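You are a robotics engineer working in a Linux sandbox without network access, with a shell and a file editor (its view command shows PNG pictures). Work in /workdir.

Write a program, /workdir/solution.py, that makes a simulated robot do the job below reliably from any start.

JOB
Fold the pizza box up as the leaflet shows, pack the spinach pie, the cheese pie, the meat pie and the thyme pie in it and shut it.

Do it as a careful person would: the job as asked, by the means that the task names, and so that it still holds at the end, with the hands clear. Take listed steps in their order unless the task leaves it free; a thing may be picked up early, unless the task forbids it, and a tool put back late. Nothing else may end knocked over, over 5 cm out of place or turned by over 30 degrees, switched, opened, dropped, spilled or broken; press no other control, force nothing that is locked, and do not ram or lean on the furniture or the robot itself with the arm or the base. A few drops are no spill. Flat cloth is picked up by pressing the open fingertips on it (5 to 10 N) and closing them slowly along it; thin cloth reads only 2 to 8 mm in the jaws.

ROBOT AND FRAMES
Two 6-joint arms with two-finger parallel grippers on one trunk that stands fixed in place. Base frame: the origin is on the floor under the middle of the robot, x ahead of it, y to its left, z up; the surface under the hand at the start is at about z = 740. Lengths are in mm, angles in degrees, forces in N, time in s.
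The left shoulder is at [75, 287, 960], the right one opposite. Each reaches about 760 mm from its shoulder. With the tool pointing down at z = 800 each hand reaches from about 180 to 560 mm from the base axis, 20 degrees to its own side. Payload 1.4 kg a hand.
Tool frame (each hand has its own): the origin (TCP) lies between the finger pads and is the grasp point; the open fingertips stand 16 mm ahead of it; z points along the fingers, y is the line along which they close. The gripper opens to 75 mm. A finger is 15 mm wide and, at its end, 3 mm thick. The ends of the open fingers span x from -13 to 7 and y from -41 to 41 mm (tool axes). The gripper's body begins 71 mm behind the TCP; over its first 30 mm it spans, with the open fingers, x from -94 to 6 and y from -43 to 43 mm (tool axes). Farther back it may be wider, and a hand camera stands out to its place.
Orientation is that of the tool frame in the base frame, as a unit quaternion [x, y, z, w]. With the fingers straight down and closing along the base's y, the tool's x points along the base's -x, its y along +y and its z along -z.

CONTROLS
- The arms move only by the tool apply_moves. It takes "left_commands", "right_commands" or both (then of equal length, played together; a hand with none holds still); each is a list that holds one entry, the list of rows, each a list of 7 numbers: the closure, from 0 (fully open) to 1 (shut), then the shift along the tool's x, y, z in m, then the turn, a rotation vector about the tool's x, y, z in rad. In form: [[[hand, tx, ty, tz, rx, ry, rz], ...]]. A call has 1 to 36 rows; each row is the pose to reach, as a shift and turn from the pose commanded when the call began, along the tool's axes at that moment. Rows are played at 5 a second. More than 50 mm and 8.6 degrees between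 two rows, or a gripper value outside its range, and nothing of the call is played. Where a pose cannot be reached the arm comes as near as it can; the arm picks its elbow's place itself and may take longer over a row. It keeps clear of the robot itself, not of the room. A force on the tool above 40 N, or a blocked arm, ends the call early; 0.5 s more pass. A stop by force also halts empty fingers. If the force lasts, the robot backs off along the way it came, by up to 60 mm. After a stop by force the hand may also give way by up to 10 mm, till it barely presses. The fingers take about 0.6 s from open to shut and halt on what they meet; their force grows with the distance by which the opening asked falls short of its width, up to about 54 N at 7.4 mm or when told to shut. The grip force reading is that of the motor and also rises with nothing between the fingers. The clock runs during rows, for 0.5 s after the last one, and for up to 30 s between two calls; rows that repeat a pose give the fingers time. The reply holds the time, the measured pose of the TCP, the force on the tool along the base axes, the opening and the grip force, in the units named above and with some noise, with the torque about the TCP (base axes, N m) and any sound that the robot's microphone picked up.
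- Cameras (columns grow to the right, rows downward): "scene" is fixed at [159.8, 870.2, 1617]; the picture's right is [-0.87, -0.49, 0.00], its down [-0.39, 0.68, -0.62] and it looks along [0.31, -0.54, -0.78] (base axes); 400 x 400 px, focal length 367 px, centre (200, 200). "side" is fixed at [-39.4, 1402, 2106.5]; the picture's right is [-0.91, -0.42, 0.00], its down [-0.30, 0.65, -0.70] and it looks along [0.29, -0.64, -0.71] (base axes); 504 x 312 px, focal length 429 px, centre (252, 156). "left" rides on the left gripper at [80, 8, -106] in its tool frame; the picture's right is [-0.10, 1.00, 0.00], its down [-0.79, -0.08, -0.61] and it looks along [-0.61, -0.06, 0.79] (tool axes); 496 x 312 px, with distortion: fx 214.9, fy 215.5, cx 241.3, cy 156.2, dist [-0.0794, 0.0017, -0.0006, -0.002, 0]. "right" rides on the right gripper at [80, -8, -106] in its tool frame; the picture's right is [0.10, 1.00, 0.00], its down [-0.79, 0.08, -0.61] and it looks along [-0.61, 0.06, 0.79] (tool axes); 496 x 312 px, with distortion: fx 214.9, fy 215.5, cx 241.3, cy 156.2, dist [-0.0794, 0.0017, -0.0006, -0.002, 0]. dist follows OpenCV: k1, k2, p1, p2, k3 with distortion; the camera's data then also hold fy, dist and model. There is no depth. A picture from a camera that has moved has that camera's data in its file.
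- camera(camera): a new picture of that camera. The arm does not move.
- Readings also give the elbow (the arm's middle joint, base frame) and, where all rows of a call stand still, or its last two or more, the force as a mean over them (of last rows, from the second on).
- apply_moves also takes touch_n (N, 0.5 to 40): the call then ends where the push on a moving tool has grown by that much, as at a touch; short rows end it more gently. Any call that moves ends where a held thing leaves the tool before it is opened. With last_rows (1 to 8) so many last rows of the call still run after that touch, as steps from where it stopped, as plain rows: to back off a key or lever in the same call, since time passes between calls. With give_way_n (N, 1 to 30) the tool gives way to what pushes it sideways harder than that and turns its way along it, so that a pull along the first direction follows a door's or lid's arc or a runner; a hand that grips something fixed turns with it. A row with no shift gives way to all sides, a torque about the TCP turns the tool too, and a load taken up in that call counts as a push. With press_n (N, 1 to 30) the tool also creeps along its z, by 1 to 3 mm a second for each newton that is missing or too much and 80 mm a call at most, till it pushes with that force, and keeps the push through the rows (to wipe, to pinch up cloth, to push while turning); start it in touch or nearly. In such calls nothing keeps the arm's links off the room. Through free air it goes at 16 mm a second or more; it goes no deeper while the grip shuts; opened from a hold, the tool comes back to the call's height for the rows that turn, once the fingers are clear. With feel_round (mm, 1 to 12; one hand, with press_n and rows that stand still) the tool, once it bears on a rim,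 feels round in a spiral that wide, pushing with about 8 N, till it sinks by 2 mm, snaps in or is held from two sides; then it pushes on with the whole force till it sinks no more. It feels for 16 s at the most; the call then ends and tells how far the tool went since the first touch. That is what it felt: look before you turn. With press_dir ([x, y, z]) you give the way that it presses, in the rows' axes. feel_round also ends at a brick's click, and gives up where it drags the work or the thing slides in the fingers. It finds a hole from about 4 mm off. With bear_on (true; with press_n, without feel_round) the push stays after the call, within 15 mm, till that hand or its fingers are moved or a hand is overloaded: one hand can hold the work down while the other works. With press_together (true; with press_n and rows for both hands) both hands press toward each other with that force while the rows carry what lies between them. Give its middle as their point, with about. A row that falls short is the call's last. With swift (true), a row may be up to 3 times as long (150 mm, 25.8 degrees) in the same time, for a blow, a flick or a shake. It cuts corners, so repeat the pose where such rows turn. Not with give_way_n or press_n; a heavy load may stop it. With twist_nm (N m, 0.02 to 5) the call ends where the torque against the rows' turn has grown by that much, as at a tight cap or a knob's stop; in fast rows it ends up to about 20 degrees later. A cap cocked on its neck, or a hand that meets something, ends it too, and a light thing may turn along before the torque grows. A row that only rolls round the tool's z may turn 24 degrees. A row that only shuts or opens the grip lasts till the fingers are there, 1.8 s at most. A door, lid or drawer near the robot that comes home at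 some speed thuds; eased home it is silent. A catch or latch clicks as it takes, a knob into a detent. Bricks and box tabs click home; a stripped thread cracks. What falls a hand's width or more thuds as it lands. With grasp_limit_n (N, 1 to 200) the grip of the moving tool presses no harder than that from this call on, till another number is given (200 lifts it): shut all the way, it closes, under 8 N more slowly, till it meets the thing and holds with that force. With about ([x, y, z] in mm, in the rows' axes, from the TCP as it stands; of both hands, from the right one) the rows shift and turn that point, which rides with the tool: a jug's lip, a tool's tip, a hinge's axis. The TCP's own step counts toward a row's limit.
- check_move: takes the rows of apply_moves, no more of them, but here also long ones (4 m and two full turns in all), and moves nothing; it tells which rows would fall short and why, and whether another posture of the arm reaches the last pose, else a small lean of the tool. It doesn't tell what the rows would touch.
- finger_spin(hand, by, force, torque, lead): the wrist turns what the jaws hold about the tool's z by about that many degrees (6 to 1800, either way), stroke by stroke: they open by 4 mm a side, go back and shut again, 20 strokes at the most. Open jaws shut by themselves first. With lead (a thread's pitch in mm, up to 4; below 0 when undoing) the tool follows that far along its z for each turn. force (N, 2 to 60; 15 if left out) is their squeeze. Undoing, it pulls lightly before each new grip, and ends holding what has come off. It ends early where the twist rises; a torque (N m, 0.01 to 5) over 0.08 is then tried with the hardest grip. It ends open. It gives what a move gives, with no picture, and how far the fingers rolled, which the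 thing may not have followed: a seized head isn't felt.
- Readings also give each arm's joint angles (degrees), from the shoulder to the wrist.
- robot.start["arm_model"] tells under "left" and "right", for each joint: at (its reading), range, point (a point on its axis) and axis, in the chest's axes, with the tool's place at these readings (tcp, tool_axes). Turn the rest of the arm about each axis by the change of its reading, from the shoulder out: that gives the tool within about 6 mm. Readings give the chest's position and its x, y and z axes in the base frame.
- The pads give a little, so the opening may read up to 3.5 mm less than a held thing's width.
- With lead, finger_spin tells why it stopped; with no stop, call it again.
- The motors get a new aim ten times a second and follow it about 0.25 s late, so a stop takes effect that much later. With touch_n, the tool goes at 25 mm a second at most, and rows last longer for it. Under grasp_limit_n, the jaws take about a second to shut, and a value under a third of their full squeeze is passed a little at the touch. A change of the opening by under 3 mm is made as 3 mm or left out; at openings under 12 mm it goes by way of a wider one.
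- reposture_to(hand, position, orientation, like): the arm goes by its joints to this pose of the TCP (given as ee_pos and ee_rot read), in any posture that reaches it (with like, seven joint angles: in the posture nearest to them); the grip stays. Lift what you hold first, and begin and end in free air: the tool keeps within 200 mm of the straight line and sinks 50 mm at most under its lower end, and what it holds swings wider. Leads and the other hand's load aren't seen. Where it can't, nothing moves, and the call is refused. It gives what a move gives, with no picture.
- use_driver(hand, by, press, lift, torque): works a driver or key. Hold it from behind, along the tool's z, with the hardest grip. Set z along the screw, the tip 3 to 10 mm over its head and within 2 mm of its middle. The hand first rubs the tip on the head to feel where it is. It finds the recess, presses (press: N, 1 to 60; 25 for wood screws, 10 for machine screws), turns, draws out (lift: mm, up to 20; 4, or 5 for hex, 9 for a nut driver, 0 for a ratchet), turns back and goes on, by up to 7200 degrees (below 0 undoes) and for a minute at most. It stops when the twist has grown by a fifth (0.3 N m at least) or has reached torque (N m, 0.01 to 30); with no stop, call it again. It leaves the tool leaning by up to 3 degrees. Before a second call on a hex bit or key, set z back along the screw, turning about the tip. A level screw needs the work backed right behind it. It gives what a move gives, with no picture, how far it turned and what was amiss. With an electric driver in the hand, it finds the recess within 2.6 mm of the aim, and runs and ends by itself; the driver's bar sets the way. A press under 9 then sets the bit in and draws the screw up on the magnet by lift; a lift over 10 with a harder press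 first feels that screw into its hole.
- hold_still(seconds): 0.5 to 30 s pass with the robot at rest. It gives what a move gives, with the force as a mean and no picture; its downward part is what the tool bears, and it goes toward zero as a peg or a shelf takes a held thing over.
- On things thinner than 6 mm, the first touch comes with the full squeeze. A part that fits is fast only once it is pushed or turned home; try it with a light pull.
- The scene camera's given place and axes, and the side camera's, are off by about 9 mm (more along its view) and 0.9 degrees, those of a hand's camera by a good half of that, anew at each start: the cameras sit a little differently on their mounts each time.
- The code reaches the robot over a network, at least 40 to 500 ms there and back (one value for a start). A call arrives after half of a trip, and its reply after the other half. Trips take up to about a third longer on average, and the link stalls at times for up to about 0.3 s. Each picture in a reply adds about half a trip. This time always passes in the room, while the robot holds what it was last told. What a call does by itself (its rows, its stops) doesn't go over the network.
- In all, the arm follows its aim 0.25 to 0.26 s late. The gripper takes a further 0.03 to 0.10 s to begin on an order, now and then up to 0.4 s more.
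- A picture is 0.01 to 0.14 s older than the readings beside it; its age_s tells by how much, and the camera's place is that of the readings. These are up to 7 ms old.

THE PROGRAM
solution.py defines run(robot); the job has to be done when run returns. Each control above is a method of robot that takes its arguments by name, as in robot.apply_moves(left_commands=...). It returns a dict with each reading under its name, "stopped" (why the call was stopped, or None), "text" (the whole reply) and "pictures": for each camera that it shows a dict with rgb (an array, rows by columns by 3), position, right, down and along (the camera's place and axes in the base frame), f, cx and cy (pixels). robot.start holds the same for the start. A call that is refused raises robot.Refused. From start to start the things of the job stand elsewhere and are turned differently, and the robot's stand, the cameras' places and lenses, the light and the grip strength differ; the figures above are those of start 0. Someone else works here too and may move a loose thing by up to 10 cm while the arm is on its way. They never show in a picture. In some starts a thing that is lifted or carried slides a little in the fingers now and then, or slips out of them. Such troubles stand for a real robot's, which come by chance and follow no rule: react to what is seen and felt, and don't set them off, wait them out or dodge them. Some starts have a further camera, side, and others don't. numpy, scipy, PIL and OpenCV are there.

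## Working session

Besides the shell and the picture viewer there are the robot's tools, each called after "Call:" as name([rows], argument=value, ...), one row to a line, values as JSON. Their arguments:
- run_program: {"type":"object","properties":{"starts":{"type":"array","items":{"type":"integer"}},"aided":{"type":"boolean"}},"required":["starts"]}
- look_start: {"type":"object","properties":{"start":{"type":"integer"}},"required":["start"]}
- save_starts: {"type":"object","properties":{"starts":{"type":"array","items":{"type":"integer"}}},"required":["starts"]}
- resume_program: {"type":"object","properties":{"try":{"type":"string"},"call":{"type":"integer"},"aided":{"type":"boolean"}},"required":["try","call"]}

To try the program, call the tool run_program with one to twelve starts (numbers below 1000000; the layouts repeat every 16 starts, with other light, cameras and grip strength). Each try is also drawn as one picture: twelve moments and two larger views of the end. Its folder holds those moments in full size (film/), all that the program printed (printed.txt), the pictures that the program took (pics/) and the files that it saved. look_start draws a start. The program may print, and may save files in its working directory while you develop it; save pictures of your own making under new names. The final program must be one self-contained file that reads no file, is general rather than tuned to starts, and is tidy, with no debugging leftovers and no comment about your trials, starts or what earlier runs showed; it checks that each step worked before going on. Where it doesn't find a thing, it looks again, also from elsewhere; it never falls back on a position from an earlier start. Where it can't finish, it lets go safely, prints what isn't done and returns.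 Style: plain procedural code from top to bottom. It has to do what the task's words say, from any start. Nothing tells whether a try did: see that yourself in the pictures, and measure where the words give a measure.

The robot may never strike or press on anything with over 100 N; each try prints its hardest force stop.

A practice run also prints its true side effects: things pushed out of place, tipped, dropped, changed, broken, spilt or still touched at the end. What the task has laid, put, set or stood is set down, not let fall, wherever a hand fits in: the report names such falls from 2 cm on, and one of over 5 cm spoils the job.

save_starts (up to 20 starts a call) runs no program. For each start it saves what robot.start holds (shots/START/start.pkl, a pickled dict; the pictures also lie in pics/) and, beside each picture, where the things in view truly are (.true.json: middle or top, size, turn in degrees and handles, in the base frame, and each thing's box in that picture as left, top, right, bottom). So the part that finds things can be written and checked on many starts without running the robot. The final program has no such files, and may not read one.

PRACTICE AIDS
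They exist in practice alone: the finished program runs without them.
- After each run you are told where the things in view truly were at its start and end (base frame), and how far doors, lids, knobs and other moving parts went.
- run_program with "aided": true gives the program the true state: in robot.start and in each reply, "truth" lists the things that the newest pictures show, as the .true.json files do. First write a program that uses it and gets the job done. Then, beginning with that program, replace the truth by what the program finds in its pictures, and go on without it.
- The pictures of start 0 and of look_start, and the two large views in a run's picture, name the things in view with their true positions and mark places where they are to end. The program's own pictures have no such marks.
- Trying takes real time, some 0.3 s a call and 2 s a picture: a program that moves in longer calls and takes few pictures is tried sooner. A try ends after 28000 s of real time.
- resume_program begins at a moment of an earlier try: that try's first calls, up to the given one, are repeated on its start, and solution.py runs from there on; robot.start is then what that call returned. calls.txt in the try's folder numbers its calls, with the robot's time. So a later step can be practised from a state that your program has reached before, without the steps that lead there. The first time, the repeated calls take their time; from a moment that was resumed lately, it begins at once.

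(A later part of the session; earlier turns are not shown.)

```bash
cd /workdir; cat src/60_pies.py src/70_job.py
```

```text
# ---------------------------------------------------------------- the tray

def see_tray(job, near, reach, distance=290):
    """Looks for the tray with the right hand's camera. Tells if it is seen."""
    if not view_from(job, "right", level(near, 0), distance):
        return False
    place, score = find_tray(job, look(job, "right")[0], np.asarray(near, float), reach)
    if score > 0.42:
        job.tray = place
    return score > 0.42


def locate_tray(job):
    """Finds the tray, searching the table to the right of the box if it isn't where it is expected."""
    spots = [(x, y) for y in (-150, -300, -20) for x in (420, 600)]
    if job.tray is None:
        place, score = find_tray(job, look(job, "scene")[0], np.array([480.0, -200.0]), 300)
        first = [place[:2]] if score > 0.35 else []
    else:
        first = [job.tray[:2]]
    for spot in first + spots:
        if see_tray(job, spot, 200, 350) and see_tray(job, job.tray[:2], 50):
            return
    raise Failed("the tray is not to be found")


def rim_grip(place, style, rise):
    """The pose with the jaws astride one of the tray's four rims."""
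    quarter, side, lean, back = style
    out = turn(UP, place[2] + quarter)[:, 0]
    ahead = side * cross(out, UP)
    R = tool_axes(rising(ahead, lean - 90), side * out)
    return level(place, TRAY_FLOOR + 2.5 + rise) + (94 if quarter % 180 else 84) * out - back * ahead - R @ TIP, R


def slide_tray(job, goal):
    """Slides the tray by its rim to a place."""
    hand = "right"
    for _ in range(4):
        goal[2] = job.tray[2] + (goal[2] - job.tray[2] + 90) % 180 - 90
        if np.linalg.norm((goal - job.tray) * (1, 1, 1.5)) < 16:
            return
        way = np.degrees(np.arctan2(*(goal - job.tray)[1::-1])) - job.tray[2]
        quarters = sorted((0, 90, 180, 270), key=lambda quarter: -abs(np.cos(np.radians(quarter - way))))
        styles = [(quarter, side, lean, back) for back in (0, 55) for lean in (0, 12, 24, 34, 42)
                  for quarter in quarters for side in (1, -1)]
        style = choose(job, hand, styles, lambda style: [(*rim_grip(place, style, rise), 24)
                                                         for place in (job.tray, goal) for rise in (70, 0)], 14)
        if style is None:
            raise Failed("the tray's rim is out of reach")
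        travel(job, hand, *rim_grip(job.tray, style, 110), 75)
        place, score = find_tray(job, look(job, hand)[0], job.tray[:2], 30)
        LOGP('   slide', style, goal, place, '%.2f' % score)
        place[2] = job.tray[2] + (place[2] - job.tray[2] + 90) % 180 - 90
        if score > 0.3 and abs(place[2] - job.tray[2]) < 8:
            start = job.tray = place
            follow(job, hand, [(*rim_grip(start, style, 30), 24)], speed=14, grasp_limit_n=200)
            touch_down(job, hand, *rim_grip(start, style, 0), 24, 3)
            follow(job, hand, [(*rim_grip(start, style, 1), 24)], rest=0)
            settle(job, hand, *rim_grip(start, style, 0), 24, within=1.5)
            move_jaws(job, hand, 0, 5)
            if 0.5 < opening_of(job, hand) < 8:
                follow(job, hand, [(*rim_grip(start + share * (goal - start), style, 3), 0)
                                   for share in np.linspace(0, 1, 5)], speed=8, spin=2)
                settle(job, hand, *rim_grip(goal, style, 1), 0, within=3)
                job.tray, job.tray_slid = goal.copy(), True
            move_jaws(job, hand, 22, 3)
            follow(job, hand, [(*rim_grip(job.tray, style, 70), 22)])
        locate_tray(job)
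    raise Failed("the tray does not slide to its place")


def clear_tray(job):
    """Slides the tray, if need be, out of the way of the box's front and well within reach."""
    x = max(FRONT_PLACE[0], job.table_edge + 60)
    front = placed(panel_frames(np.r_[x, FRONT_PLACE[1:], np.zeros(14)]), EDGE_PANEL, EDGE_POINT)[EDGE_PANEL >= NAMES.index("front")]

    def trouble(place):
        reach = np.linalg.norm(place[:2] - job.arm["right"].points[0][:2])
        crowding = max(0, 35 - from_tray(place, front)) + max(0, 20 - from_tray(place, level((x, FRONT_PLACE[1] - 160), 0)))
        return np.linalg.norm(place - job.tray) + 6 * crowding + 6 * max(0, reach - 550)

    places = [job.tray + (dx, dy, 0) for dx in range(-150, 41, 10) for dy in range(-240, 41, 10)]
    places = [place for place in places if min(job.tray[0], job.table_edge + 120) <= place[0] <= max(job.tray[0], job.far_limit - 130)]
    goal = min(places, key=trouble)
    felt = job.tray[1] + (TRAY @ turn(UP, job.tray[2])[:2, :2].T)[:, 1].min() + 10
    while goal[1] - 75 < felt and tap(job, "right", level((min(goal[0], 480), felt - 32), 0)):
        felt -= 32
    goal = min((place for place in places if place[1] - 75 >= felt), key=trouble)
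    LOGP('tray', job.tray, 'felt', felt, 'goal', goal)
    if np.linalg.norm(goal - job.tray) > 24:
        slide_tray(job, goal)


def push_box(job, length):
    """Pushes the box back by its front wall."""
    def pose_at(style, v, height):
        R = heading(job) @ turn(UP, -style[1]) @ tool_axes(rising(np.array([0, 1, 0]), style[0] - 90), (-1, 0, 0))
        return at(job, 0, v, height) - R @ TIP, R, 0

    path = [(-125, 85), (-125, 25), (length - 106, 25), (length - 125, 25), (length - 135, 85)]
    style = choose(job, "right", [(lean, swing) for lean in (30, 40) for swing in (0, 20, 35)],
                   lambda style: [pose_at(style, *place) for place in path[:2]] + [pose_at(style, path[2][0], 110)], 12)
    if style is None:
        raise Failed("the front wall is out of reach")
    travel(job, "right", *pose_at(style, *path[0]))
    recheck(job, "right")
    follow(job, "right", [pose_at(style, *place) for place in path[1:]], speed=7)
    for index, value in enumerate(at(job, 0, length, 0)[:2]):
        loosen(job, index, 10, value)
    unsettle(job, 0, 6)
    survey(job, (0, 0))


def return_tray(job):
    """Puts the tray back where it stood."""
    locate_tray(job)
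    if job.tray_home is None or not job.tray_slid:
        return
    box = placed(panel_frames(job.x[BOX]), EDGE_PANEL, EDGE_POINT)
    length = next(length for length in range(0, 400, 5) if from_tray(job.tray_home, box + length * heading(job)[:, 1]) > 22)
    if length:
        push_box(job, length + 8)
    slide_tray(job, job.tray_home.copy())


# ---------------------------------------------------------------- the pies

GENTLE = 3.2
SLOTS = [(30, 34), (-42, 34), (30, -38), (-42, -38)]
SLOTS += [(u, v) for u in (-55, -25, 10, 50) for v in (-52, -10, 25, 58)]


def floor_at(job, point):
    """The height of what a pie at this point stands on."""
    if from_tray(job.tray, level(point, 0)) == 0:
        return TRAY_FLOOR
    return 2 * HALF_CARD if from_card(panel_frames(job.x[BOX]), level(point, HALF_CARD)) == 0 else 0.0


def in_box(job, point):
    return np.abs((point[:2] - job.x[:2]) @ heading(job)[:2, :2]).max() < 62


def pie_grip(point, floor, way, lean, rise):
    """The pose with the pads round a pie's middle, the fingers leaning toward a direction."""
    ahead = turn(UP, way)[:, 0]
    R = tool_axes(rising(ahead, lean - 90), cross(UP, ahead))
    return level(point, floor + 3.5 + rise) + (1 + 0.13 * lean) * ahead - R @ TIP, R


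def pie_ways(name, place):
    """The directions from which a pie can be taken by two parallel sides, each with the point between those."""
    if name == "spinach":
        return [(place[2] + corner + side, place[:2] + 6 * turn(UP, place[2] + corner)[:2, 0])
                for corner in (0, 120, 240) for side in (90, -90)]
    return [(place[2] + way, place[:2]) for way in range(0, 360, 90 if name == "meat" else 15)]


def see_pie(job, name, first):
    """Finds a pie, looking first round one point, then all round the tray and the box. Gives it and the others seen."""
    tray, box = job.tray[:2], job.x[:2]
    for spot in [first, tray, box, (tray + box) / 2] + [tray + step for step in ((0, -120), (-120, 0), (120, 0), (0, 120))]:
        if not view_from(job, "right", level(spot, 0), 270):
            continue
        view = look(job, "right")[0]
        found = {each: find_pie(job, view, each, spot, 130, floor_at(job, spot)) for each in PIES}
        LOGP('   see', name, spot, ' '.join('%.2f' % score for _, score in found.values()), found[name][0], when=found[name][1] < 0.55)
        if found[name][1] <= 0.42 and in_box(job, first):
            place, score = find_pie(job, view, name, first, 18, 2 * HALF_CARD)
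            found[name] = place, score + 0.17
        if found[name][1] > 0.42:
            return found.pop(name)[0], [place[:2] for place, score in found.values() if score > 0.42]
    raise Failed("the %s pie is not to be found" % name)


def finger_room(point, way, opening, others, walls):
    """The room that the open fingertips have round a point, to other pies and to the walls round them."""
    tips = np.array([turn(UP, way)[:2, :2] @ (x, side * (opening / 2 + 4)) for x in (-14, 0, 10) for side in (1, -1)]) + point
    place, half = walls
    to_walls = np.abs(half - np.abs((tips - place[:2]) @ turn(UP, place[2])[:2, :2])).min()
    return min([to_walls] + [np.linalg.norm(tips - other, axis=1).min() - 29 for other in others])


def grip_style(job, ways, floor, opening, others, walls, leans):
    """The handiest of the directions (with their points) and leans for the right hand to stand astride a pie."""
    def awkwardness(style):
        way, point, lean = style
        away = point - job.arm["right"].points[0][:2]
        askew = abs((way - np.degrees(np.arctan2(away[1], away[0])) + 180) % 360 - 180)
        return 0.4 * askew + abs(lean - leans[0]) + 12 * max(0, 7 - finger_room(point, way, opening, others, walls))

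    styles = sorted([(way, point, lean) for way, point in ways for lean in leans], key=awkwardness)
    return choose(job, "right", styles[:60], lambda style: [(*pie_grip(style[1], floor, style[0], style[2], rise), opening)
                                                            for rise in (70, 0)], 6)


def slot_style(job, opening, lean):
    """A free place in the box, and how the hand stands there, leaning as nearly by so much as may be."""
    others = list(job.packed.values())
    leans = [lean] + [each for each in (0, 8, 16, 22, 28, 34) if each != lean]
    for slot in SLOTS:
        point = at(job, *slot, 0)[:2]
        if all(np.linalg.norm(point - other) > 63 for other in others):
            ways = [(job.x[2] + way, point) for way in range(-30, 121, 15)]
            if style := grip_style(job, ways, 2 * HALF_CARD, opening, others, (job.x[:3], (88, 90)), leans):
                return style
    raise Failed("no free place in the box is in reach")


def carry_pie(job, name, place, others):
    """Takes a pie gently, carries it low and sets it down in the box. Gives where it should now be."""
    hand, floor = "right", floor_at(job, place)
    wide, snug = (74, 47.5) if name == "spinach" else (68, 42.5)
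    lean = slot_style(job, wide - 5, 10)[2]
    walls = (job.tray, (82, 92)) if floor == TRAY_FLOOR else (job.x[:3], (95, 95))
    style = grip_style(job, pie_ways(name, place), floor, wide, others, walls, [lean, 0, 8, 16, 22, 28, 34, 40])
    if style is None:
        raise Failed("the %s pie is out of reach" % name)
    way, point, lean = style
    slot_way, slot, slot_lean = slot_style(job, wide - 5, lean)
    travel(job, hand, *pie_grip(point, floor, way, lean, 70), 75)
    seen, score = find_pie(job, look(job, hand)[0], name, place[:2], 25, floor)
    LOGP(name, 'take %.0f %d' % (way, lean), seen - place, '%.2f' % score, 'put %.0f %d' % (slot_way, slot_lean), to_box(job, level(slot, 0))[:2])
    if score < 0.38:
        return place[:2]
    way, point = min(pie_ways(name, seen if PIES[name][1] else np.r_[seen[:2], way]), key=lambda option: abs((option[0] - way + 180) % 360 - 180))
    follow(job, hand, [(*pie_grip(point, floor, way, lean, 26), wide)], speed=12, grasp_limit_n=GENTLE)
    settle(job, hand, *pie_grip(point, floor, way, lean, 26), wide, within=1.5)
    grip = pie_grip(point, floor, way, lean, 0)
    touch_down(job, hand, *grip, wide, floor + 0.5 + 4 * np.sin(np.radians(lean)))
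    follow(job, hand, [(grip[0] + UP, grip[1], wide)], rest=0)
    settle(job, hand, *grip, wide, within=1.5)
    move_jaws(job, hand, snug, 10)
    width = opening_of(job, hand)
    LOGP('   gripped', width, job.reading['right_grip_force'])
    if not snug - 2 < width < 64:
        move_jaws(job, hand, wide, 5)
        follow(job, hand, [(*pie_grip(point, floor, way, lean, 70), wide)])
        return point
    slot_way, low = way + (slot_way - way + 180) % 360 - 180, 1.5 + 26 * abs(np.sin(np.radians(slot_lean - lean)))
    path = [pie_grip(point, floor, way, lean, rise) for rise in (5, 30)]
    for share in np.linspace(0, 1, 13):
        spot = point + share * (slot - point)
        from_box = np.linalg.norm(np.maximum(np.abs((spot - job.x[:2]) @ heading(job)[:2, :2]) - 104, 0))
        path.append(pie_grip(spot, floor, way + share * (slot_way - way), lean + share * (slot_lean - lean), np.interp(from_box, (55, 110), (66, 30))))
    down = pie_grip(slot, 2 * HALF_CARD, slot_way, slot_lean, low)
    stopped = follow(job, hand, [(*step, snug) for step in path], speed=11)
    LOGP('   held %.1f %.1f -> %.1f' % (width, job.reading['right_grip_force'], opening_of(job, hand)))
    if stopped and "left the tool" in stopped:
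        nudge(job, hand, 15 * UP)
        return pose(job, hand)[0][:2]
    if stopped:
        follow(job, hand, [(*path[-1], snug)])
    settle(job, hand, *path[-1], snug, tries=1, within=2)
    nudge(job, hand, down[0] + 6 * UP - path[-1][0])
    settle(job, hand, *down, snug, within=1.5)
    move_jaws(job, hand, wide - 5, 5)
    nudge(job, hand, 66 * UP)
    return slot


def pack_pie(job, name):
    """Carries a pie over till it is seen to lie well inside the box."""
    if name in job.packed:
        return
    locate_tray(job)
    spot = job.tray[:2]
    for _ in range(6):
        place, others = see_pie(job, name, spot)
        if in_box(job, place):
            job.packed[name] = place[:2]
            LOGP('   packed', to_box(job, level(place, 0))[:2], [(t['centre'], t['tilt']) for t in [job.robot.truth.get(name + ' pie')] if t])
            return
        spot = carry_pie(job, name, place, others)
    raise Failed("the %s pie does not get into the box" % name)
# ---------------------------------------------------------------- the job

WALL_PLACE, FRONT_PLACE = (398, 230, 2), (385, 120, 6)
EARS = ("near back ear", "far back ear", "far front ear", "near front ear")


def find_blank(job):
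    """Finds the flat blank, and learns from looking at it how the left arm truly stands."""
    job.x[:3] = 430, 200, 0
    for spot in (None, (430, 250), (400, 450), (480, 50)):
        if spot:
            park(job, "right")
            view_from(job, "left", level(spot, 0), 420)
        views = look(job, "scene", "left") if spot else look(job, "scene")
        place, score = max((find_box(job, view) for view in views), key=lambda found: found[1])
        fit = supposing(job, views, list(zip(range(3), (30, 30, 4), place)))
        if score > 0.4 and fit.share > 0.5:
            break
    else:
        raise Failed("the blank is not to be found")
    job.x, job.P = fit.x, fit.P
    calibrate(job, "left", [(0, 60, 330, 0, 0), (0, 200, 300, 50, 0), (0, -60, 300, -60, 0),
                            (-40, 30, 260, -90, 10), (-40, 30, 260, 90, 10)])
    job.far_limit = placed(panel_frames(job.x[BOX]), EDGE_PANEL, EDGE_POINT)[:, 0].max() + 55


def make_room(job):
    park(job, "left")
    calibrate(job, "right", [(0, -150, 330, 0, 0), (0, -170, 280, 40, 10)])
    locate_tray(job)
    if job.tray_home is None:
        job.tray_home = job.tray.copy()
    feel_table_edge(job)
    park(job, "left")
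    clear_tray(job)
    park(job, "right")


def raise_sides(job):
    first, second = ("near side", "far side") if job.x[0] >= 400 else ("far side", "near side")
    raise_flap(job, first, 50)
    for name in (second, first):
        raise_flap(job, name, 84 if name == "far side" else 64, WALL_PLACE)


def fold_ears(job):
    shift_box(job, WALL_PLACE)
    survey(job, (0, 200), way=90)
    calibrate(job, "right", [(0, -120, 330, 0, 0), (0, -150, 280, -60, 0), (0, -120, 280, 50, 10), (0, -60, 260, -50, 20)])
    for u, swing, names in ((-62, 0, EARS[:3]), (62, 15, EARS[3:])):
        names = [name for name in names if job.x[CREASE[name]] < 70]
        if names:
            hold = hold_box(job, "right", [(u, -195)], facing_from(job, "right", u, -195) + swing, (34, 25), 16)
            for name in names:
                fold_ear(job, name)
            survey(job, (0, 100), way=0)
            let_go(job, "right", hold)
    park(job, "right")


def check_front(job):
    for name, angle in (("front", 89.5), ("top", 84), ("inner", 95), ("near side", 89), ("far side", 89)):
        loosen(job, CREASE[name], 1, angle)
    survey(job, (0, -60), way=0, guesses=[
        [(CREASE[name], 10, angle) for name, angle in zip(("front", "top", "inner"), angles)]
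        for angles in ((5, 3, 3), (50, 3, 3), (50, 55, 45), (50, 30, 85))])
    if job.x[CREASE["front"]] < 80:
        raise Failed("the front wall does not stay rolled over")


def fold_front(job):
    shift_box(job, FRONT_PLACE)
    if job.x[CREASE["front"]] < 80:
        hold = clamp_side(job)
        latch_front(job, roll_front(job, hold))
        park(job, "right")
        let_go(job, "left", hold)
    for v in (-92, -95, -89):
        check_front(job)
        park(job, "left")
        hold = hold_box(job, "right", [(0, v), (-25, v)], 81, (8, 16, 24), 28, 56)
        TELL(job, 'ridge', 'right', 'front top inner')
        let_go(job, "right", hold)
        park(job, "right")
        if job.clicks >= 2:
            return check_front(job)
    raise Failed("the front wall's tabs do not click home")


def raise_lid_flaps(job):
    survey(job, (0, 250))
    for name in ("near wing", "far wing", "flap"):
        raise_flap(job, name, 83, FRONT_PLACE)


def raise_back_wall(job):
    shift_box(job, FRONT_PLACE)
    park(job, "left")
    hold = hold_box(job, "right", [(45, 0), (30, 0), (10, 0), (0, -20)], 88, (35, 28), 13)
    raise_back(job)
    let_go(job, "right", hold)
    park(job, "right")
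    survey(job, (0, 200), way=0, distance=330, guesses=[[(CREASE["back"], 6, angle)] for angle in (5, 48)])
    if job.x[CREASE["back"]] < 12:
        raise Failed("the back wall does not stay up")


def pack_pies(job):
    park(job, "left")
    for name in PIES:
        pack_pie(job, name)
    park(job, "right")


def shut_box(job):
    survey(job, (0, 200), way=0, distance=330)
    shut_lid(job, guard_front(job))
    park(job, "right")
    survey(job, (0, 0), way=0, distance=300, guesses=[[(CREASE["back"], 6, back), (CREASE["lid"], 8, lid)] for back, lid in ((85, 72), (70, 45))])
    if job.x[CREASE["back"]] + job.x[CREASE["lid"]] < 174:
        raise Failed("the lid is not shut")


def tidy_up(job):
    park(job, "left")
    return_tray(job)
    park(job, "right")


def back_off(job):
    """Lets go of whatever the hands hold, lifts them clear and looks again."""
    for hand in HANDS[::-1]:
        try:
            resume(job, hand)
            p, R = aimed_pose(job, hand)
            if p[2] < TABLE + 130:
                move_jaws(job, hand, min(opening_of(job, hand) + 20, 75), 4)
                follow(job, hand, [(p + 30 * UP, R, job.grip[hand]), (p + 80 * UP, lean_back(job, hand, p, 12) @ R, job.grip[hand])])
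            park(job, hand)
        except (Failed, job.robot.Refused) as trouble:
            print("The %s hand could not draw back: %s." % (hand, trouble))
    unsettle(job, 8, 3)
    observe(job, "scene", "left")


STEPS = [("find the blank", find_blank), ("make room", make_room), ("raise the side walls", raise_sides),
         ("fold the ears in", fold_ears), ("roll the front wall over", fold_front),
         ("raise the lid's wings and flap", raise_lid_flaps), ("raise the back wall", raise_back_wall),
         ("pack the pies", pack_pies), ("shut the lid", shut_box), ("put the tray back", tidy_up)]
```

```bash
cd /workdir; cat src/80_dev.py m1.py dry.py mk.sh d.sh
```

```text
# ---- development aids
import pickle, os
np.set_printoptions(precision=1,suppress=True,linewidth=220)
TRUE_NAME={'pizza box '+a:b for a,b in {'left side':'near side','right side':'far side','left front ear':'near front ear','right front ear':'far front ear','left back ear':'near back ear','right back ear':'far back ear','front wall':'front','wall top':'top','inner wall':'inner','back wall':'back','lid':'lid','left lid wing':'near wing','right lid wing':'far wing','lid flap':'flap'}.items()}
SHORT={n:(''.join(w[0] for w in n.split()) if ' ' in n else n) for n in NAMES}
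LOG=[]
def true_text(reply,skip0=True):
    T=reply.get('truth') or []
    return ' '.join(f"{SHORT[TRUE_NAME[t['name']]]}={t['now']:.1f}" for t in T if t['name'] in TRUE_NAME and (abs(t['now'])>0.6 or not skip0))+' |'+' '.join(f" {t['centre']} {t['yaw']} tilt {t['tilt']}" for t in T if t['name']=='pizza box')
class Spy:
    def __init__(s,robot): s.r=robot; s.start=robot.start; s.Refused=robot.Refused; s.n=0; s.last=robot.start; s.job=None; s.truth={}; s.aided='truth' in robot.start
    def __getattr__(s,name):
        def call(**kw):
            o=getattr(s.r,name)(**kw); s.n+=1
            if name=='camera':
                for t in o.get('truth') or []: s.truth[t['name']]=t
                LOG.append(dict(n=s.n,cam=kw['camera'],pic={**o['pictures'][kw['camera']],'rgb':cv2.imencode('.png',o['pictures'][kw['camera']]['rgb'])[1]},read={k:v for k,v in s.last.items() if k not in('pictures','text')},truth=o.get('truth'),x=None if s.job is None else s.job.x.copy(),P=None if s.job is None else s.job.P.astype(np.float32)))
                s.cam=o
            elif 'left_ee_pos' in o:
                s.last=o
                extra=[l for l in o['text'].split('\n') if l.split(':')[0] not in o or 'sound' in l or 'heard' in l]
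                if o['stopped'] or extra: print('   #%d'%s.n,(o['stopped'] or '').split(';')[0][11:],*extra)
            return o
        return call
def spy_begin(robot,state=None):
    spy=Spy(robot)
    if state is None: job=begin(spy)
    else:
        job=SimpleNamespace(**pickle.load(open(state,'rb'))); job.robot=spy; spy.n=job.n; spy.last=job.reading
    if isinstance(job.tray,tuple): job.tray=np.r_[job.tray[0][:2],np.degrees(np.arctan2(job.tray[1][1,0],job.tray[1][0,0]))]
    spy.job=job
    return job
def keep(job,tag=''):
    d={k:v for k,v in vars(job).items() if k!='robot'}; d['n']=job.robot.n; d['reading']={k:v for k,v in job.reading.items() if k!='pictures'}
    pickle.dump(d,open(f'state_{job.robot.n}.pkl','wb')); print('== kept',job.robot.n,tag)
def dump(): pickle.dump(LOG,open('log.pkl','wb'))
def to_box(job,p): return (p-[job.x[0],job.x[1],TABLE])@turn(UP,job.x[2])
def tell(job,hand,tag='',cam=None):
    p,R=pose(job,hand); a,Ra=aimed_pose(job,hand); o=job.reading; B=turn(UP,job.x[2])
    g=o[hand+'_opening']/2
    s=f"#{job.robot.n} {tag} tips {to_box(job,p+R@[2,-g,16])} {to_box(job,p+R@[2,g,16])} lag {(p-a)@B} {to_vector(R@Ra.T)@B} F {np.array(o.get(hand+'_mean force',o[hand+'_wrist_force']))@B} op {2*g} {o[hand+'_grip_force']}"
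    if cam:
        look(job,cam); s+=' T: '+true_text(job.robot.cam)
    print(s)
def est(job): return str(job.x[:3])+' '+' '.join(f"{SHORT[n]}={job.x[i]:.0f}" for n,i in CREASE.items() if abs(job.x[i])>0.6)


MOVES=[]
_play=play
def play(job,hand,steps,**o):
    s=_play(job,hand,steps,**o)
    MOVES.append(dict(x=job.x.copy(),n=job.robot.n,hand=hand,aim=steps[-1][0].copy(),q=job.q[hand].copy(),stop=s,read={k:v for k,v in job.reading.items() if k not in('pictures','text','truth')}))
    return s
def dump(): pickle.dump(LOG,open('log.pkl','wb')); pickle.dump(MOVES,open('moves.pkl','wb'))
def truth_of(job,name):
    if not job.robot.aided: return np.nan
    for cam in('scene','left','right'):
        look(job,cam)
        for t in job.robot.cam.get('truth') or []:
            if TRUE_NAME.get(t['name'])==name: return t['now']
    return np.nan
def LOGP(*a,when=True):
    if when: print(*a)
def DEBUG(job,site,tag):
    h=site.hand; o=opening_of(job,h); p,R=pose(job,h)
    print(f"  #{job.robot.n} {SHORT[site.name]} {tag} {site.along},{site.side} tilt {np.degrees(np.arcsin(R[2,1]*site.side)):.0f}/{site.tilt} op {o:.1f} true {truth_of(job,site.name):.0f}",end='')
def AFTER(job,name):
    t=truth_of(job,name); print(f' -> est {job.x[CREASE[name]]:.0f} true {t:.0f} at {job.x[:3]} sh {job.share:.2f}'+(' BAD' if abs(t-job.x[CREASE[name]])>8 else ''))
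def TRUE(job,*names):
    return ' '.join(w for w in all_truth(job).split('|')[0].split() if w.split('=')[0] in [SHORT[n] for n in names])
def cheat(job,cams=('scene','left')):
    for cam in cams:
        look(job,cam)
        for t in job.robot.cam.get('truth') or []:
            if t['name'] in TRUE_NAME: loosen(job,CREASE[TRUE_NAME[t['name']]],1,t['now'])
def all_truth(job,cams=('scene','left')):
    T={}
    for cam in cams if job.robot.aided else ():
        look(job,cam)
        for t in job.robot.cam.get('truth') or []: T[t['name']]=t
    return true_text({'truth':list(T.values())})
def TELL(job,tag,hand=None,only=None):
    if hand:
        p,R=pose(job,hand); a,Ra=aimed_pose(job,hand); B=heading(job); T=dict(w.split('=') for w in all_truth(job,('scene',hand)).split('|')[0].split())
        print(f"#{job.robot.n} {tag} tip {to_box(job,p+R@(TIP+(0,np.sign(R[:,1]@B[:,1])*opening_of(job,hand)/2,0)))} lag {np.round((p-a)@B).astype(int)} F {np.round(force_on(job,hand)@B).astype(int)} op {opening_of(job,hand)} T:",' '.join(f'{k}={float(T[k]):.0f}' for k in only.split() if k in T))
    else: print(f'#{job.robot.n}',tag,'est',est(job),'sh %.2f\n      T:'%job.share,re.sub(r'\.\d','',all_truth(job)))
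def dev_tray(job):
    look(job,'scene'); P=np.array([t['centre'] for n,t in {**{t['name']:t for t in job.robot.start.get('truth') or []},**job.robot.truth}.items() if n.endswith(' pie')])
    c=P.mean(0); z=(((P-c)[:,:2]@[1,1j])**4).sum(); job.tray=np.r_[c[:2],np.degrees(np.angle(-z))/4]; print('tray',len(P),c)
def resumed(robot):
    import glob
    for f in sorted(glob.glob('/workdir/runs/*/state_*.pkl'))[::-1][:400]:
        r=pickle.load(open(f,'rb'))['reading']
        if abs(r['time']-robot.start['time'])<3 and np.abs(np.array(r['left_ee_pos'])-robot.start['left_ee_pos']).max()<1.5 and np.abs(np.array(r['right_ee_pos'])-robot.start['right_ee_pos']).max()<1.5:
            print('state',f); return spy_begin(robot,f)
    raise Exception('no state')
import traceback,time,sys
FIRST,LAST,TRIES=0,99,3
def run(robot):
    out=sys.stdout
    if 'DRY' not in globals(): sys.stdout=open('log.txt','w',buffering=1)
    done=[]
    try:
        job=spy_begin(robot) if FIRST==0 or 'DRY' in globals() else resumed(robot)
        for k,(words,step) in enumerate(STEPS):
            if (k<FIRST and 'DRY' not in globals()) or k>LAST: continue
            for attempt in range(TRIES):
                try: step(job); break
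                except (Failed,robot.Refused) as e:
                    print("FAILED",words,str(e)[:150],[(f.name) for f in traceback.extract_tb(e.__traceback__)][1:]); done.append('F(%s)'%str(e)[:40])
                    if 'DRY' in globals() and not os.environ.get('RETRY'): return
                    keep(job,'failed'); back_off(job); TELL(job,'backed off')
            else: print("FAILED FOR GOOD"); return
            if k>1: TELL(job,words)
            keep(job,'%d t=%.0f'%(k,job.reading['time'])); done.append(k)
    finally:
        dump(); sys.stdout=out
        if 'DRY' not in globals(): print(*done)
"""kinematic dry run of solution.py: checks reach and row sizes. usage: dry.py starts..."""
import os,sys,types,numpy as np,io,contextlib,pickle,traceback,time
import lib0
for st in [int(a) for a in sys.argv[1:] if a[0]!='-'] or [9]:
    ROOM=[0]; G={'ROOM':ROOM}; exec(compile(open('solution.py').read().replace('    return min(room)','    ROOM[0]=room; return min(room)'),'solution.py','exec'),G)
    rows=[0]
    def play(job,hand,steps,**o):
        p0,R0=G['forward'](job.arm[hand],job.aim[hand])[:2]
        for q,g in steps:
            p,R=G['forward'](job.arm[hand],q)[:2]
            assert np.linalg.norm(p-p0)<50 and np.linalg.norm(G['to_vector'](R@R0.T))<8.6,'row too long'
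            p0,R0=p,R
        rows[0]+=len(steps)+3
        job.q[hand]=q.copy(); job.aim[hand]=q.copy(); job.grip[hand]=g; S=[f.name for f in traceback.extract_stack()]; job.clicks+='latch_front' in S; job.reading[hand+'_opening']=max(g,48 if 'pinch_flap' in S or 'carry_pie' in S else 9 if 'latch_front' in S else 2.5); job.reading[hand+'_wrist_force']=job.reading[hand+'_mean force']=[0,0,19]; job.told[hand]=(p,R)
    G['play']=play; G['DRY']=True
    _fv=G['fit_views']; G['fit_views']=lambda j,v,**k:_fv(j,v,**k) if v and v[0]!='view' else (j.x,j.P,np.ones((15,2))*20)
    G['card_covered']=lambda *a:0; G['look']=lambda job,*a:['view']*len(a); G['learn_mount']=lambda *a:False
    for n in('cheat','DEBUG','TELL','AFTER','tell','keep','dump','felt_height'): G[n]=lambda *a,**k:None
    G['truth_of']=G['all_truth']=lambda *a:20
    TR=lib0.truth(st); PI={n[:-4]:t for n,t in TR.items() if n.endswith(' pie')}; C0=np.mean([t['centre'][:2] for t in PI.values()],0)
    d=np.subtract(PI['thyme']['centre'],PI['spinach']['centre'])+np.subtract(PI['cheese']['centre'],PI['meat']['centre']); TY=np.degrees(np.arctan2(d[1],d[0]))-90
    G['find_tray']=lambda job,*a:((np.r_[C0,TY%180] if job.tray is None else job.tray.copy()),0.9)
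    def find_pie(job,view,n,near,*a):
        if n in getattr(job,'dry_in',{}): return np.r_[job.dry_in[n][:2],0],0.9
        return np.r_[PI[n]['centre'][:2]+job.tray[:2]-C0,PI[n]['yaw']+(-30 if n=='spinach' else 0)],0.9
    G['find_pie']=find_pie
    bp=lib0.boxpose(st); G['find_box']=lambda job,v:(np.array([bp['x'],bp['y'],bp['yaw']]),0.9)
    _cp=G['carry_pie']
    def carry(job,n,*a): r=_cp(job,n,*a); job.dry_in={**getattr(job,'dry_in',{}),n:r}; return r
    G['carry_pie']=carry
    G['TRUE']=lambda *a:''
    if '-vv' not in sys.argv: G['LOGP']=lambda *a,**k:None
    END={0:-280,1:-428,6:-478,8:-378,15:-415,10:-410,11:-437,3:-437}.get(st,C0[1]-150)
    SEED=int(os.environ.get('SEED',0)); rng=np.random.default_rng(SEED*100+st)
    if SEED:
        _b=G['begin']
        def begin(r):
            j=_b(r)
            for h in G['HANDS']: j.x[G['PART'][h]]+=rng.normal(size=28)*G['ARM_SPREAD']*0.8
            return j
        G['begin']=begin
        _u=G['unsettle']
        def unsettle(j,a,b):
            if a>=4: j.x[:3]+=np.clip(rng.normal(size=3),-1.7,1.7)*(a*0.9,a*0.6,b*0.7)
        G['unsettle']=unsettle
    EDGE={0:262,1:292,2:275,3:338,4:180,5:130,6:150,7:190,8:135,9:190,10:235,11:200,12:185,13:280,14:250,15:275}[st]
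    G['touch_down']=lambda job,hand,p,R,o,h:G['follow'](job,hand,[(p,R,o)]) or (p[0]>EDGE and p[1]>END)
    if '-vv' in sys.argv: G['TELL']=lambda job,tag,hand=None,only=None:(hand and tag[:4] not in('back','lid ')) or print('  ',tag,G['est'](job))
    if '-w' in sys.argv:
        _ch=G['choose']
        def why(job,hand,poses):
            q=G['MID_JOINTS']*1.0; fr=G['panel_frames'](job.x[:17]); out=[]
            for p,R,o in poses:
                q2,miss=G['inverse'](job.arm[hand],job.x[G['PART'][hand]],p,R,q)
                if miss>1: return out+['unreachable %.0f q %s'%(miss,np.round(q2))]
                q=q2; lim=job.arm[hand].range; tl=np.minimum(q-lim[:,0],lim[:,1]-q)
                c=G['clearance'](job,hand,q,o,fr); r=ROOM[0]
                out.append('j%d:%.0f el%.0f c%d:%.0f'%(tl.argmin(),tl.min(),q[2],np.argmin(r),c))
            return out
        def choose(job,hand,styles,poses_of,enough=20):
            s=_ch(job,hand,styles,poses_of,enough)
            if s is None or os.environ.get('IN') in [f.name for f in traceback.extract_stack()]:
                print(' style',s,'at',job.x[:3])
                for st in list(styles)[:int(os.environ.get("NS",12))]: print('  ',st,why(job,hand,poses_of(st)))
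            return s
        G['choose']=choose
    _sb=G['spy_begin']
    class R:
        start=lib0.load(st); Refused=Exception
        start['truth']=list(lib0.truth(st).values())
        hold_still=staticmethod(lambda **k:R.start); check_move=staticmethod(lambda **k:{'text':''})
    out=io.StringIO(); t=time.time()
    try:
        with contextlib.redirect_stdout(out): G['run'](R)
        F=[l[:230] for l in out.getvalue().split('\n') if 'FAILED' in l]; F=F[:1]+['x%d'%len(F)]+F[-1:]*(len(F)>1 and 'GOOD' in F[-1]) if F else F
        print(st,*F) if F else print(st,'ok %ds/%dc; '%(rows[0]/5,time.time()-t),end='')
    except Exception as e:
        tb=traceback.extract_tb(e.__traceback__); print(st,'FAILED',repr(e),[(f.name,f.lineno) for f in tb[1:]])
    if '-v' in sys.argv or '-vv' in sys.argv: print(out.getvalue(),end='')
#!/bin/bash
# usage: mk.sh main-file  -> solution.py with the dev aids
cd /workdir; cat src/[0-7]*.py src/80_dev.py "$1" > solution.py; cat src/[0-7]*.py src/80_dev.py > core.py
#!/bin/bash
# dry-run all layouts
cd /workdir; export OMP_NUM_THREADS=1 OPENBLAS_NUM_THREADS=1
(python3 dry.py 0 1 2 3 4 5 6 7 "$@" > /tmp/a.txt 2>&1 &  python3 dry.py 8 9 10 11 12 13 14 15 "$@" > /tmp/b.txt 2>&1; wait); cat /tmp/a.txt /tmp/b.txt | grep -v '^tray'
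```

```bash
cd /workdir; cat runs/055_start20/log.txt | cut -c1-260
```

```text
== kept 25 0 t=24
   touch 0.6
table edge 250
tray [ 428. -284.   23.] felt -391.47320998001186 goal [ 428. -284.   23.]
== kept 58 1 t=59
  #77 fs pinch 0,1 tilt 45/45 op 48.4 true 48 -> est 22 true 23 at [381.6 131.8  20.4] sh 0.96
  #109 fs stand -84,1 tilt 62/62 op 2.3 true 149 -> est 87 true 86 at [377.2 132.6  20. ] sh 0.88
shift ('far side', 40, 1) [398. 230.   2.] [397.4 229.2   2.3]
  #164 ns pinch 30,1 tilt 44/45 op 0.0 true 7 -> est 8 true 7 at [389.4 226.    2.2] sh 0.99
  #200 ns pinch 30,1 tilt 45/45 op 48.9 true 55 -> est 26 true 27 at [392.6 227.4   2.5] sh 0.99
  #230 ns stand 30,1 tilt 41/42 op 2.1 true 131  #235 ns parted 30,1 tilt 40/42 op 13.5 true 134  #238 ns pressed 30,1 tilt 42/42 op 13.8 true 139 -> est 78 true 78 at [409.1 227.6   2.8] sh 0.99
#255 raise the side walls est [409.1 227.6   2.8] fs=88 ns=78 ffe=-12 nfe=-1 fbe=-12 sh 0.99
      T: ns=77 fs=85 nbe=-1 nfe=-1 fbe=-12 ffe=-12 | [410, 232, 741] 2 tilt 0
== kept 257 2 t=273
near back ear (-1, 0) 2.6 nbe=144.5 ns=92.1
far back ear (1, 0) 2.6 fbe=146.0 fs=90.7
far front ear (1, 28) 2.6 ffe=145.8 fs=89.0
near front ear (-1, 0) 2.3 nfe=145.4 ns=89.4
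#393 fold the ears in est [407.3 232.6   2.8] fs=89 ns=81 ffe=86 nfe=85 fbe=83 nbe=85 sh 1.00
      T: fbe=84 nbe=84 fs=86 ns=82 ffe=85 nfe=85 | [411, 233, 742] 2 tilt 0
== kept 395 3 t=448
shift ('near side', 40, 1) [385. 120.   6.] [387.1 122.1   6.3]
roll (0, -1, 0) -0.22341109775193885 -0.2794186482056089 12.238426801456512
   touch -1.1
#448 plan [-75.6  76.5] 56 tip [  0.9 -75.4  82.5] lag [ 3 -3 13] F [-1 -3  4] op 56.4 T: front=90 top=32 inner=13 fs=85
#452 plan [-73.6  10.5] 30 tip [  2.4 -71.9  31.1] lag [ 2 -5 28] F [-2 -3  7] op 29.4 T: front=90 top=69 inner=73 fs=87
== kept 452 down
#456 plan [-73.6  10.5] 30 tip [  1.  -73.5   2.7] lag [ 7  4 26] F [2 0 9] op 29.1 T: front=88 top=72 inner=86 fs=88
   #458 row 10 (right hand): the held thing left the tool
#462 plan [-92.6  10.5] 10 tip [  1.4 -92.4   6.8] lag [ 0 -4 -5] F [ 1 -1 -2] op 9.1 T: front=90 top=68 inner=112 fs=88
#468 squeezed tip [  1.5 -93.4   6.3] lag [ 0 -1 -1] F [-1 -1  0] op 8.3 T: front=90 top=68 inner=112
#474 pushed tip [ -3.5 -94.5  -0.9] lag [54 38 75] F [ 3  1 25] op 8.8 T: front=90 top=68 inner=112
#480 squeezed tip [  1.1 -93.    5.3] lag [4 2 6] F [-1 -1  1] op 8.3 T: front=90 top=69 inner=112
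#486 pushed tip [ -3.9 -94.2  -1.5] lag [55 38 75] F [ 5  1 27] op 8.8 T: front=90 top=69 inner=111
#492 squeezed tip [  0.6 -92.9   4.6] lag [4 1 6] F [ 1 -1  3] op 8.3 T: front=90 top=69 inner=111
#498 pushed tip [ -5.6 -95.   -5. ] lag [55 37 72] F [ 5  1 28] op 8.8 T: front=90 top=69 inner=111
   fit ('scene',) 0.91/0 0.89/754 0.92/-5585 0.98/6195 1.00/6133
FAILED roll the front wall over the front wall does not stay rolled over ['fold_front', 'check_front']
== kept 512 failed
#518 backed off est [387.5 119.5   5.9] fs=89 ns=89 ffe=86 nfe=85 fbe=84 nbe=86 front=35 top=59 inner=49 sh 0.97
      T: nbe=84 fbe=84 ns=82 fs=86 | [388, 119, 742] 5 tilt 0
roll (0, -1, 0) 35.932596540598055 106.25273632217757 9.372636121064474
#538 plan [-54.9  91. ] 75 tip [ -1.6 -56.9  96.3] lag [ -3 -14  -6] F [-2 -5  1] op 74.9 T: front=90 top=38 inner=65 fs=86
   #540 row 14 (right hand): the held thing left the tool
#544 plan [-73.6  10.5] 30 tip [ -1.9 -75.9  12.5] lag [-2 -9  9] F [-3 -4  3] op 29.1 T: front=88 top=48 inner=108 fs=89
== kept 544 down
#548 plan [-73.6  10.5] 30 tip [ -1.3 -76.4   2.7] lag [ 5  2 26] F [1 0 9] op 28.9 T: front=88 top=47 inner=108 fs=89
   #550 row 11 (right hand): the held thing left the tool
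#554 plan [-92.6  10.5] 10 tip [ -0.4 -93.4   5.9] lag [-1 -6 -6] F [ 0 -1 -2] op 9.9 T: front=90 top=56 inner=118 fs=88
#560 squeezed tip [  0.  -94.7   6. ] lag [ 0 -1  0] F [0 0 0] op 8.3 T: front=90 top=59 inner=121
#566 pushed tip [ -5.5 -95.8  -1.1] lag [53 38 74] F [ 3  0 25] op 8.6 T: front=90 top=61 inner=119
#572 squeezed tip [ -0.9 -94.2   5. ] lag [4 2 6] F [2 1 2] op 8.3 T: front=90 top=61 inner=118
#578 pushed tip [ -6.2 -96.1  -2.1] lag [53 38 73] F [ 3  0 27] op 8.6 T: front=90 top=62 inner=118
#584 squeezed tip [ -1.8 -94.2   4. ] lag [4 2 6] F [ 0 -2  4] op 8.3 T: front=90 top=62 inner=118
#590 pushed tip [ -7.4 -96.6  -5.5] lag [52 37 71] F [ 5  0 28] op 8.6 T: front=90 top=63 inner=117
   fit ('scene',) 0.88/0 0.90/-2274 0.92/-5735 0.94/4726 0.95/4908
FAILED roll the front wall over the front wall does not stay rolled over ['fold_front', 'check_front']
== kept 604 failed
#610 backed off est [385.4 117.9   6.3] fs=89 ns=89 ffe=86 nfe=85 fbe=84 nbe=86 front=37 top=37 inner=96 sh 0.99
      T: nbe=84 fbe=84 ns=82 fs=86 | [387, 117, 742] 6 tilt 0
roll (0, -1, 0) 34.8166745032524 139.71784601300055 23.644571285942448
#630 plan [-54.9  91. ] 75 tip [ -3.5 -59.3  96.7] lag [ -5 -17  -5] F [-1 -6  1] op 74.9 T: front=90 top=24 inner=55 fs=86
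   #632 row 11 (right hand): the held thing left the tool
   #634 row 3 (right hand): the held thing left the tool
#638 plan [-73.6  10.5] 30 tip [ -3.8 -78.6  13.4] lag [ -4 -11  11] F [-1 -2  3] op 28.1 T: front=89 top=49 inner=108 fs=88
== kept 638 down
#642 plan [-73.6  10.5] 30 tip [ -3.1 -79.4   2.9] lag [ 3  0 26] F [ 0 -1  8] op 27.8 T: front=89 top=49 inner=108 fs=88
   #644 row 11 (right hand): the held thing left the tool
#648 plan [-92.6  10.5] 10 tip [ -2.1 -94.6   5.4] lag [-3 -7 -6] F [ 1 -1  0] op 10.1 T: front=90 top=58 inner=120 fs=88
#654 squeezed tip [ -2.2 -96.9   4.9] lag [ 0 -1 -1] F [-2 -1  0] op 8.6 T: front=90 top=59 inner=120
#660 pushed tip [ -7.1 -98.1  -2.2] lag [53 38 73] F [ 3  0 25] op 8.6 T: front=90 top=61 inner=119
#666 squeezed tip [ -2.6 -96.5   4. ] lag [4 2 6] F [2 0 2] op 8.3 T: front=90 top=61 inner=119
#672 pushed tip [ -7.1 -97.9  -2.6] lag [52 37 74] F [ 3 -1 27] op 8.6 T: front=90 top=61 inner=119
#678 squeezed tip [ -3.2 -96.6   3.5] lag [4 1 6] F [ 0 -2  3] op 8.3 T: front=90 top=61 inner=119
#684 pushed tip [ -9.  -98.8  -6. ] lag [51 37 71] F [ 4  0 28] op 8.6 T: front=90 top=61 inner=119
   fit ('scene',) 0.80/0 0.87/-118 0.92/-5498 0.99/5902 0.99/5950
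FAILED roll the front wall over the front wall does not stay rolled over ['fold_front', 'check_front']
== kept 698 failed
#704 backed off est [386.8 113.2   6.7] fs=89 ns=89 ffe=86 nfe=85 fbe=84 nbe=86 front=50 top=38 inner=68 sh 0.99
      T: nbe=84 fbe=84 ns=82 fs=86 | [388, 114, 741] 6 tilt 0
FAILED FOR GOOD
```

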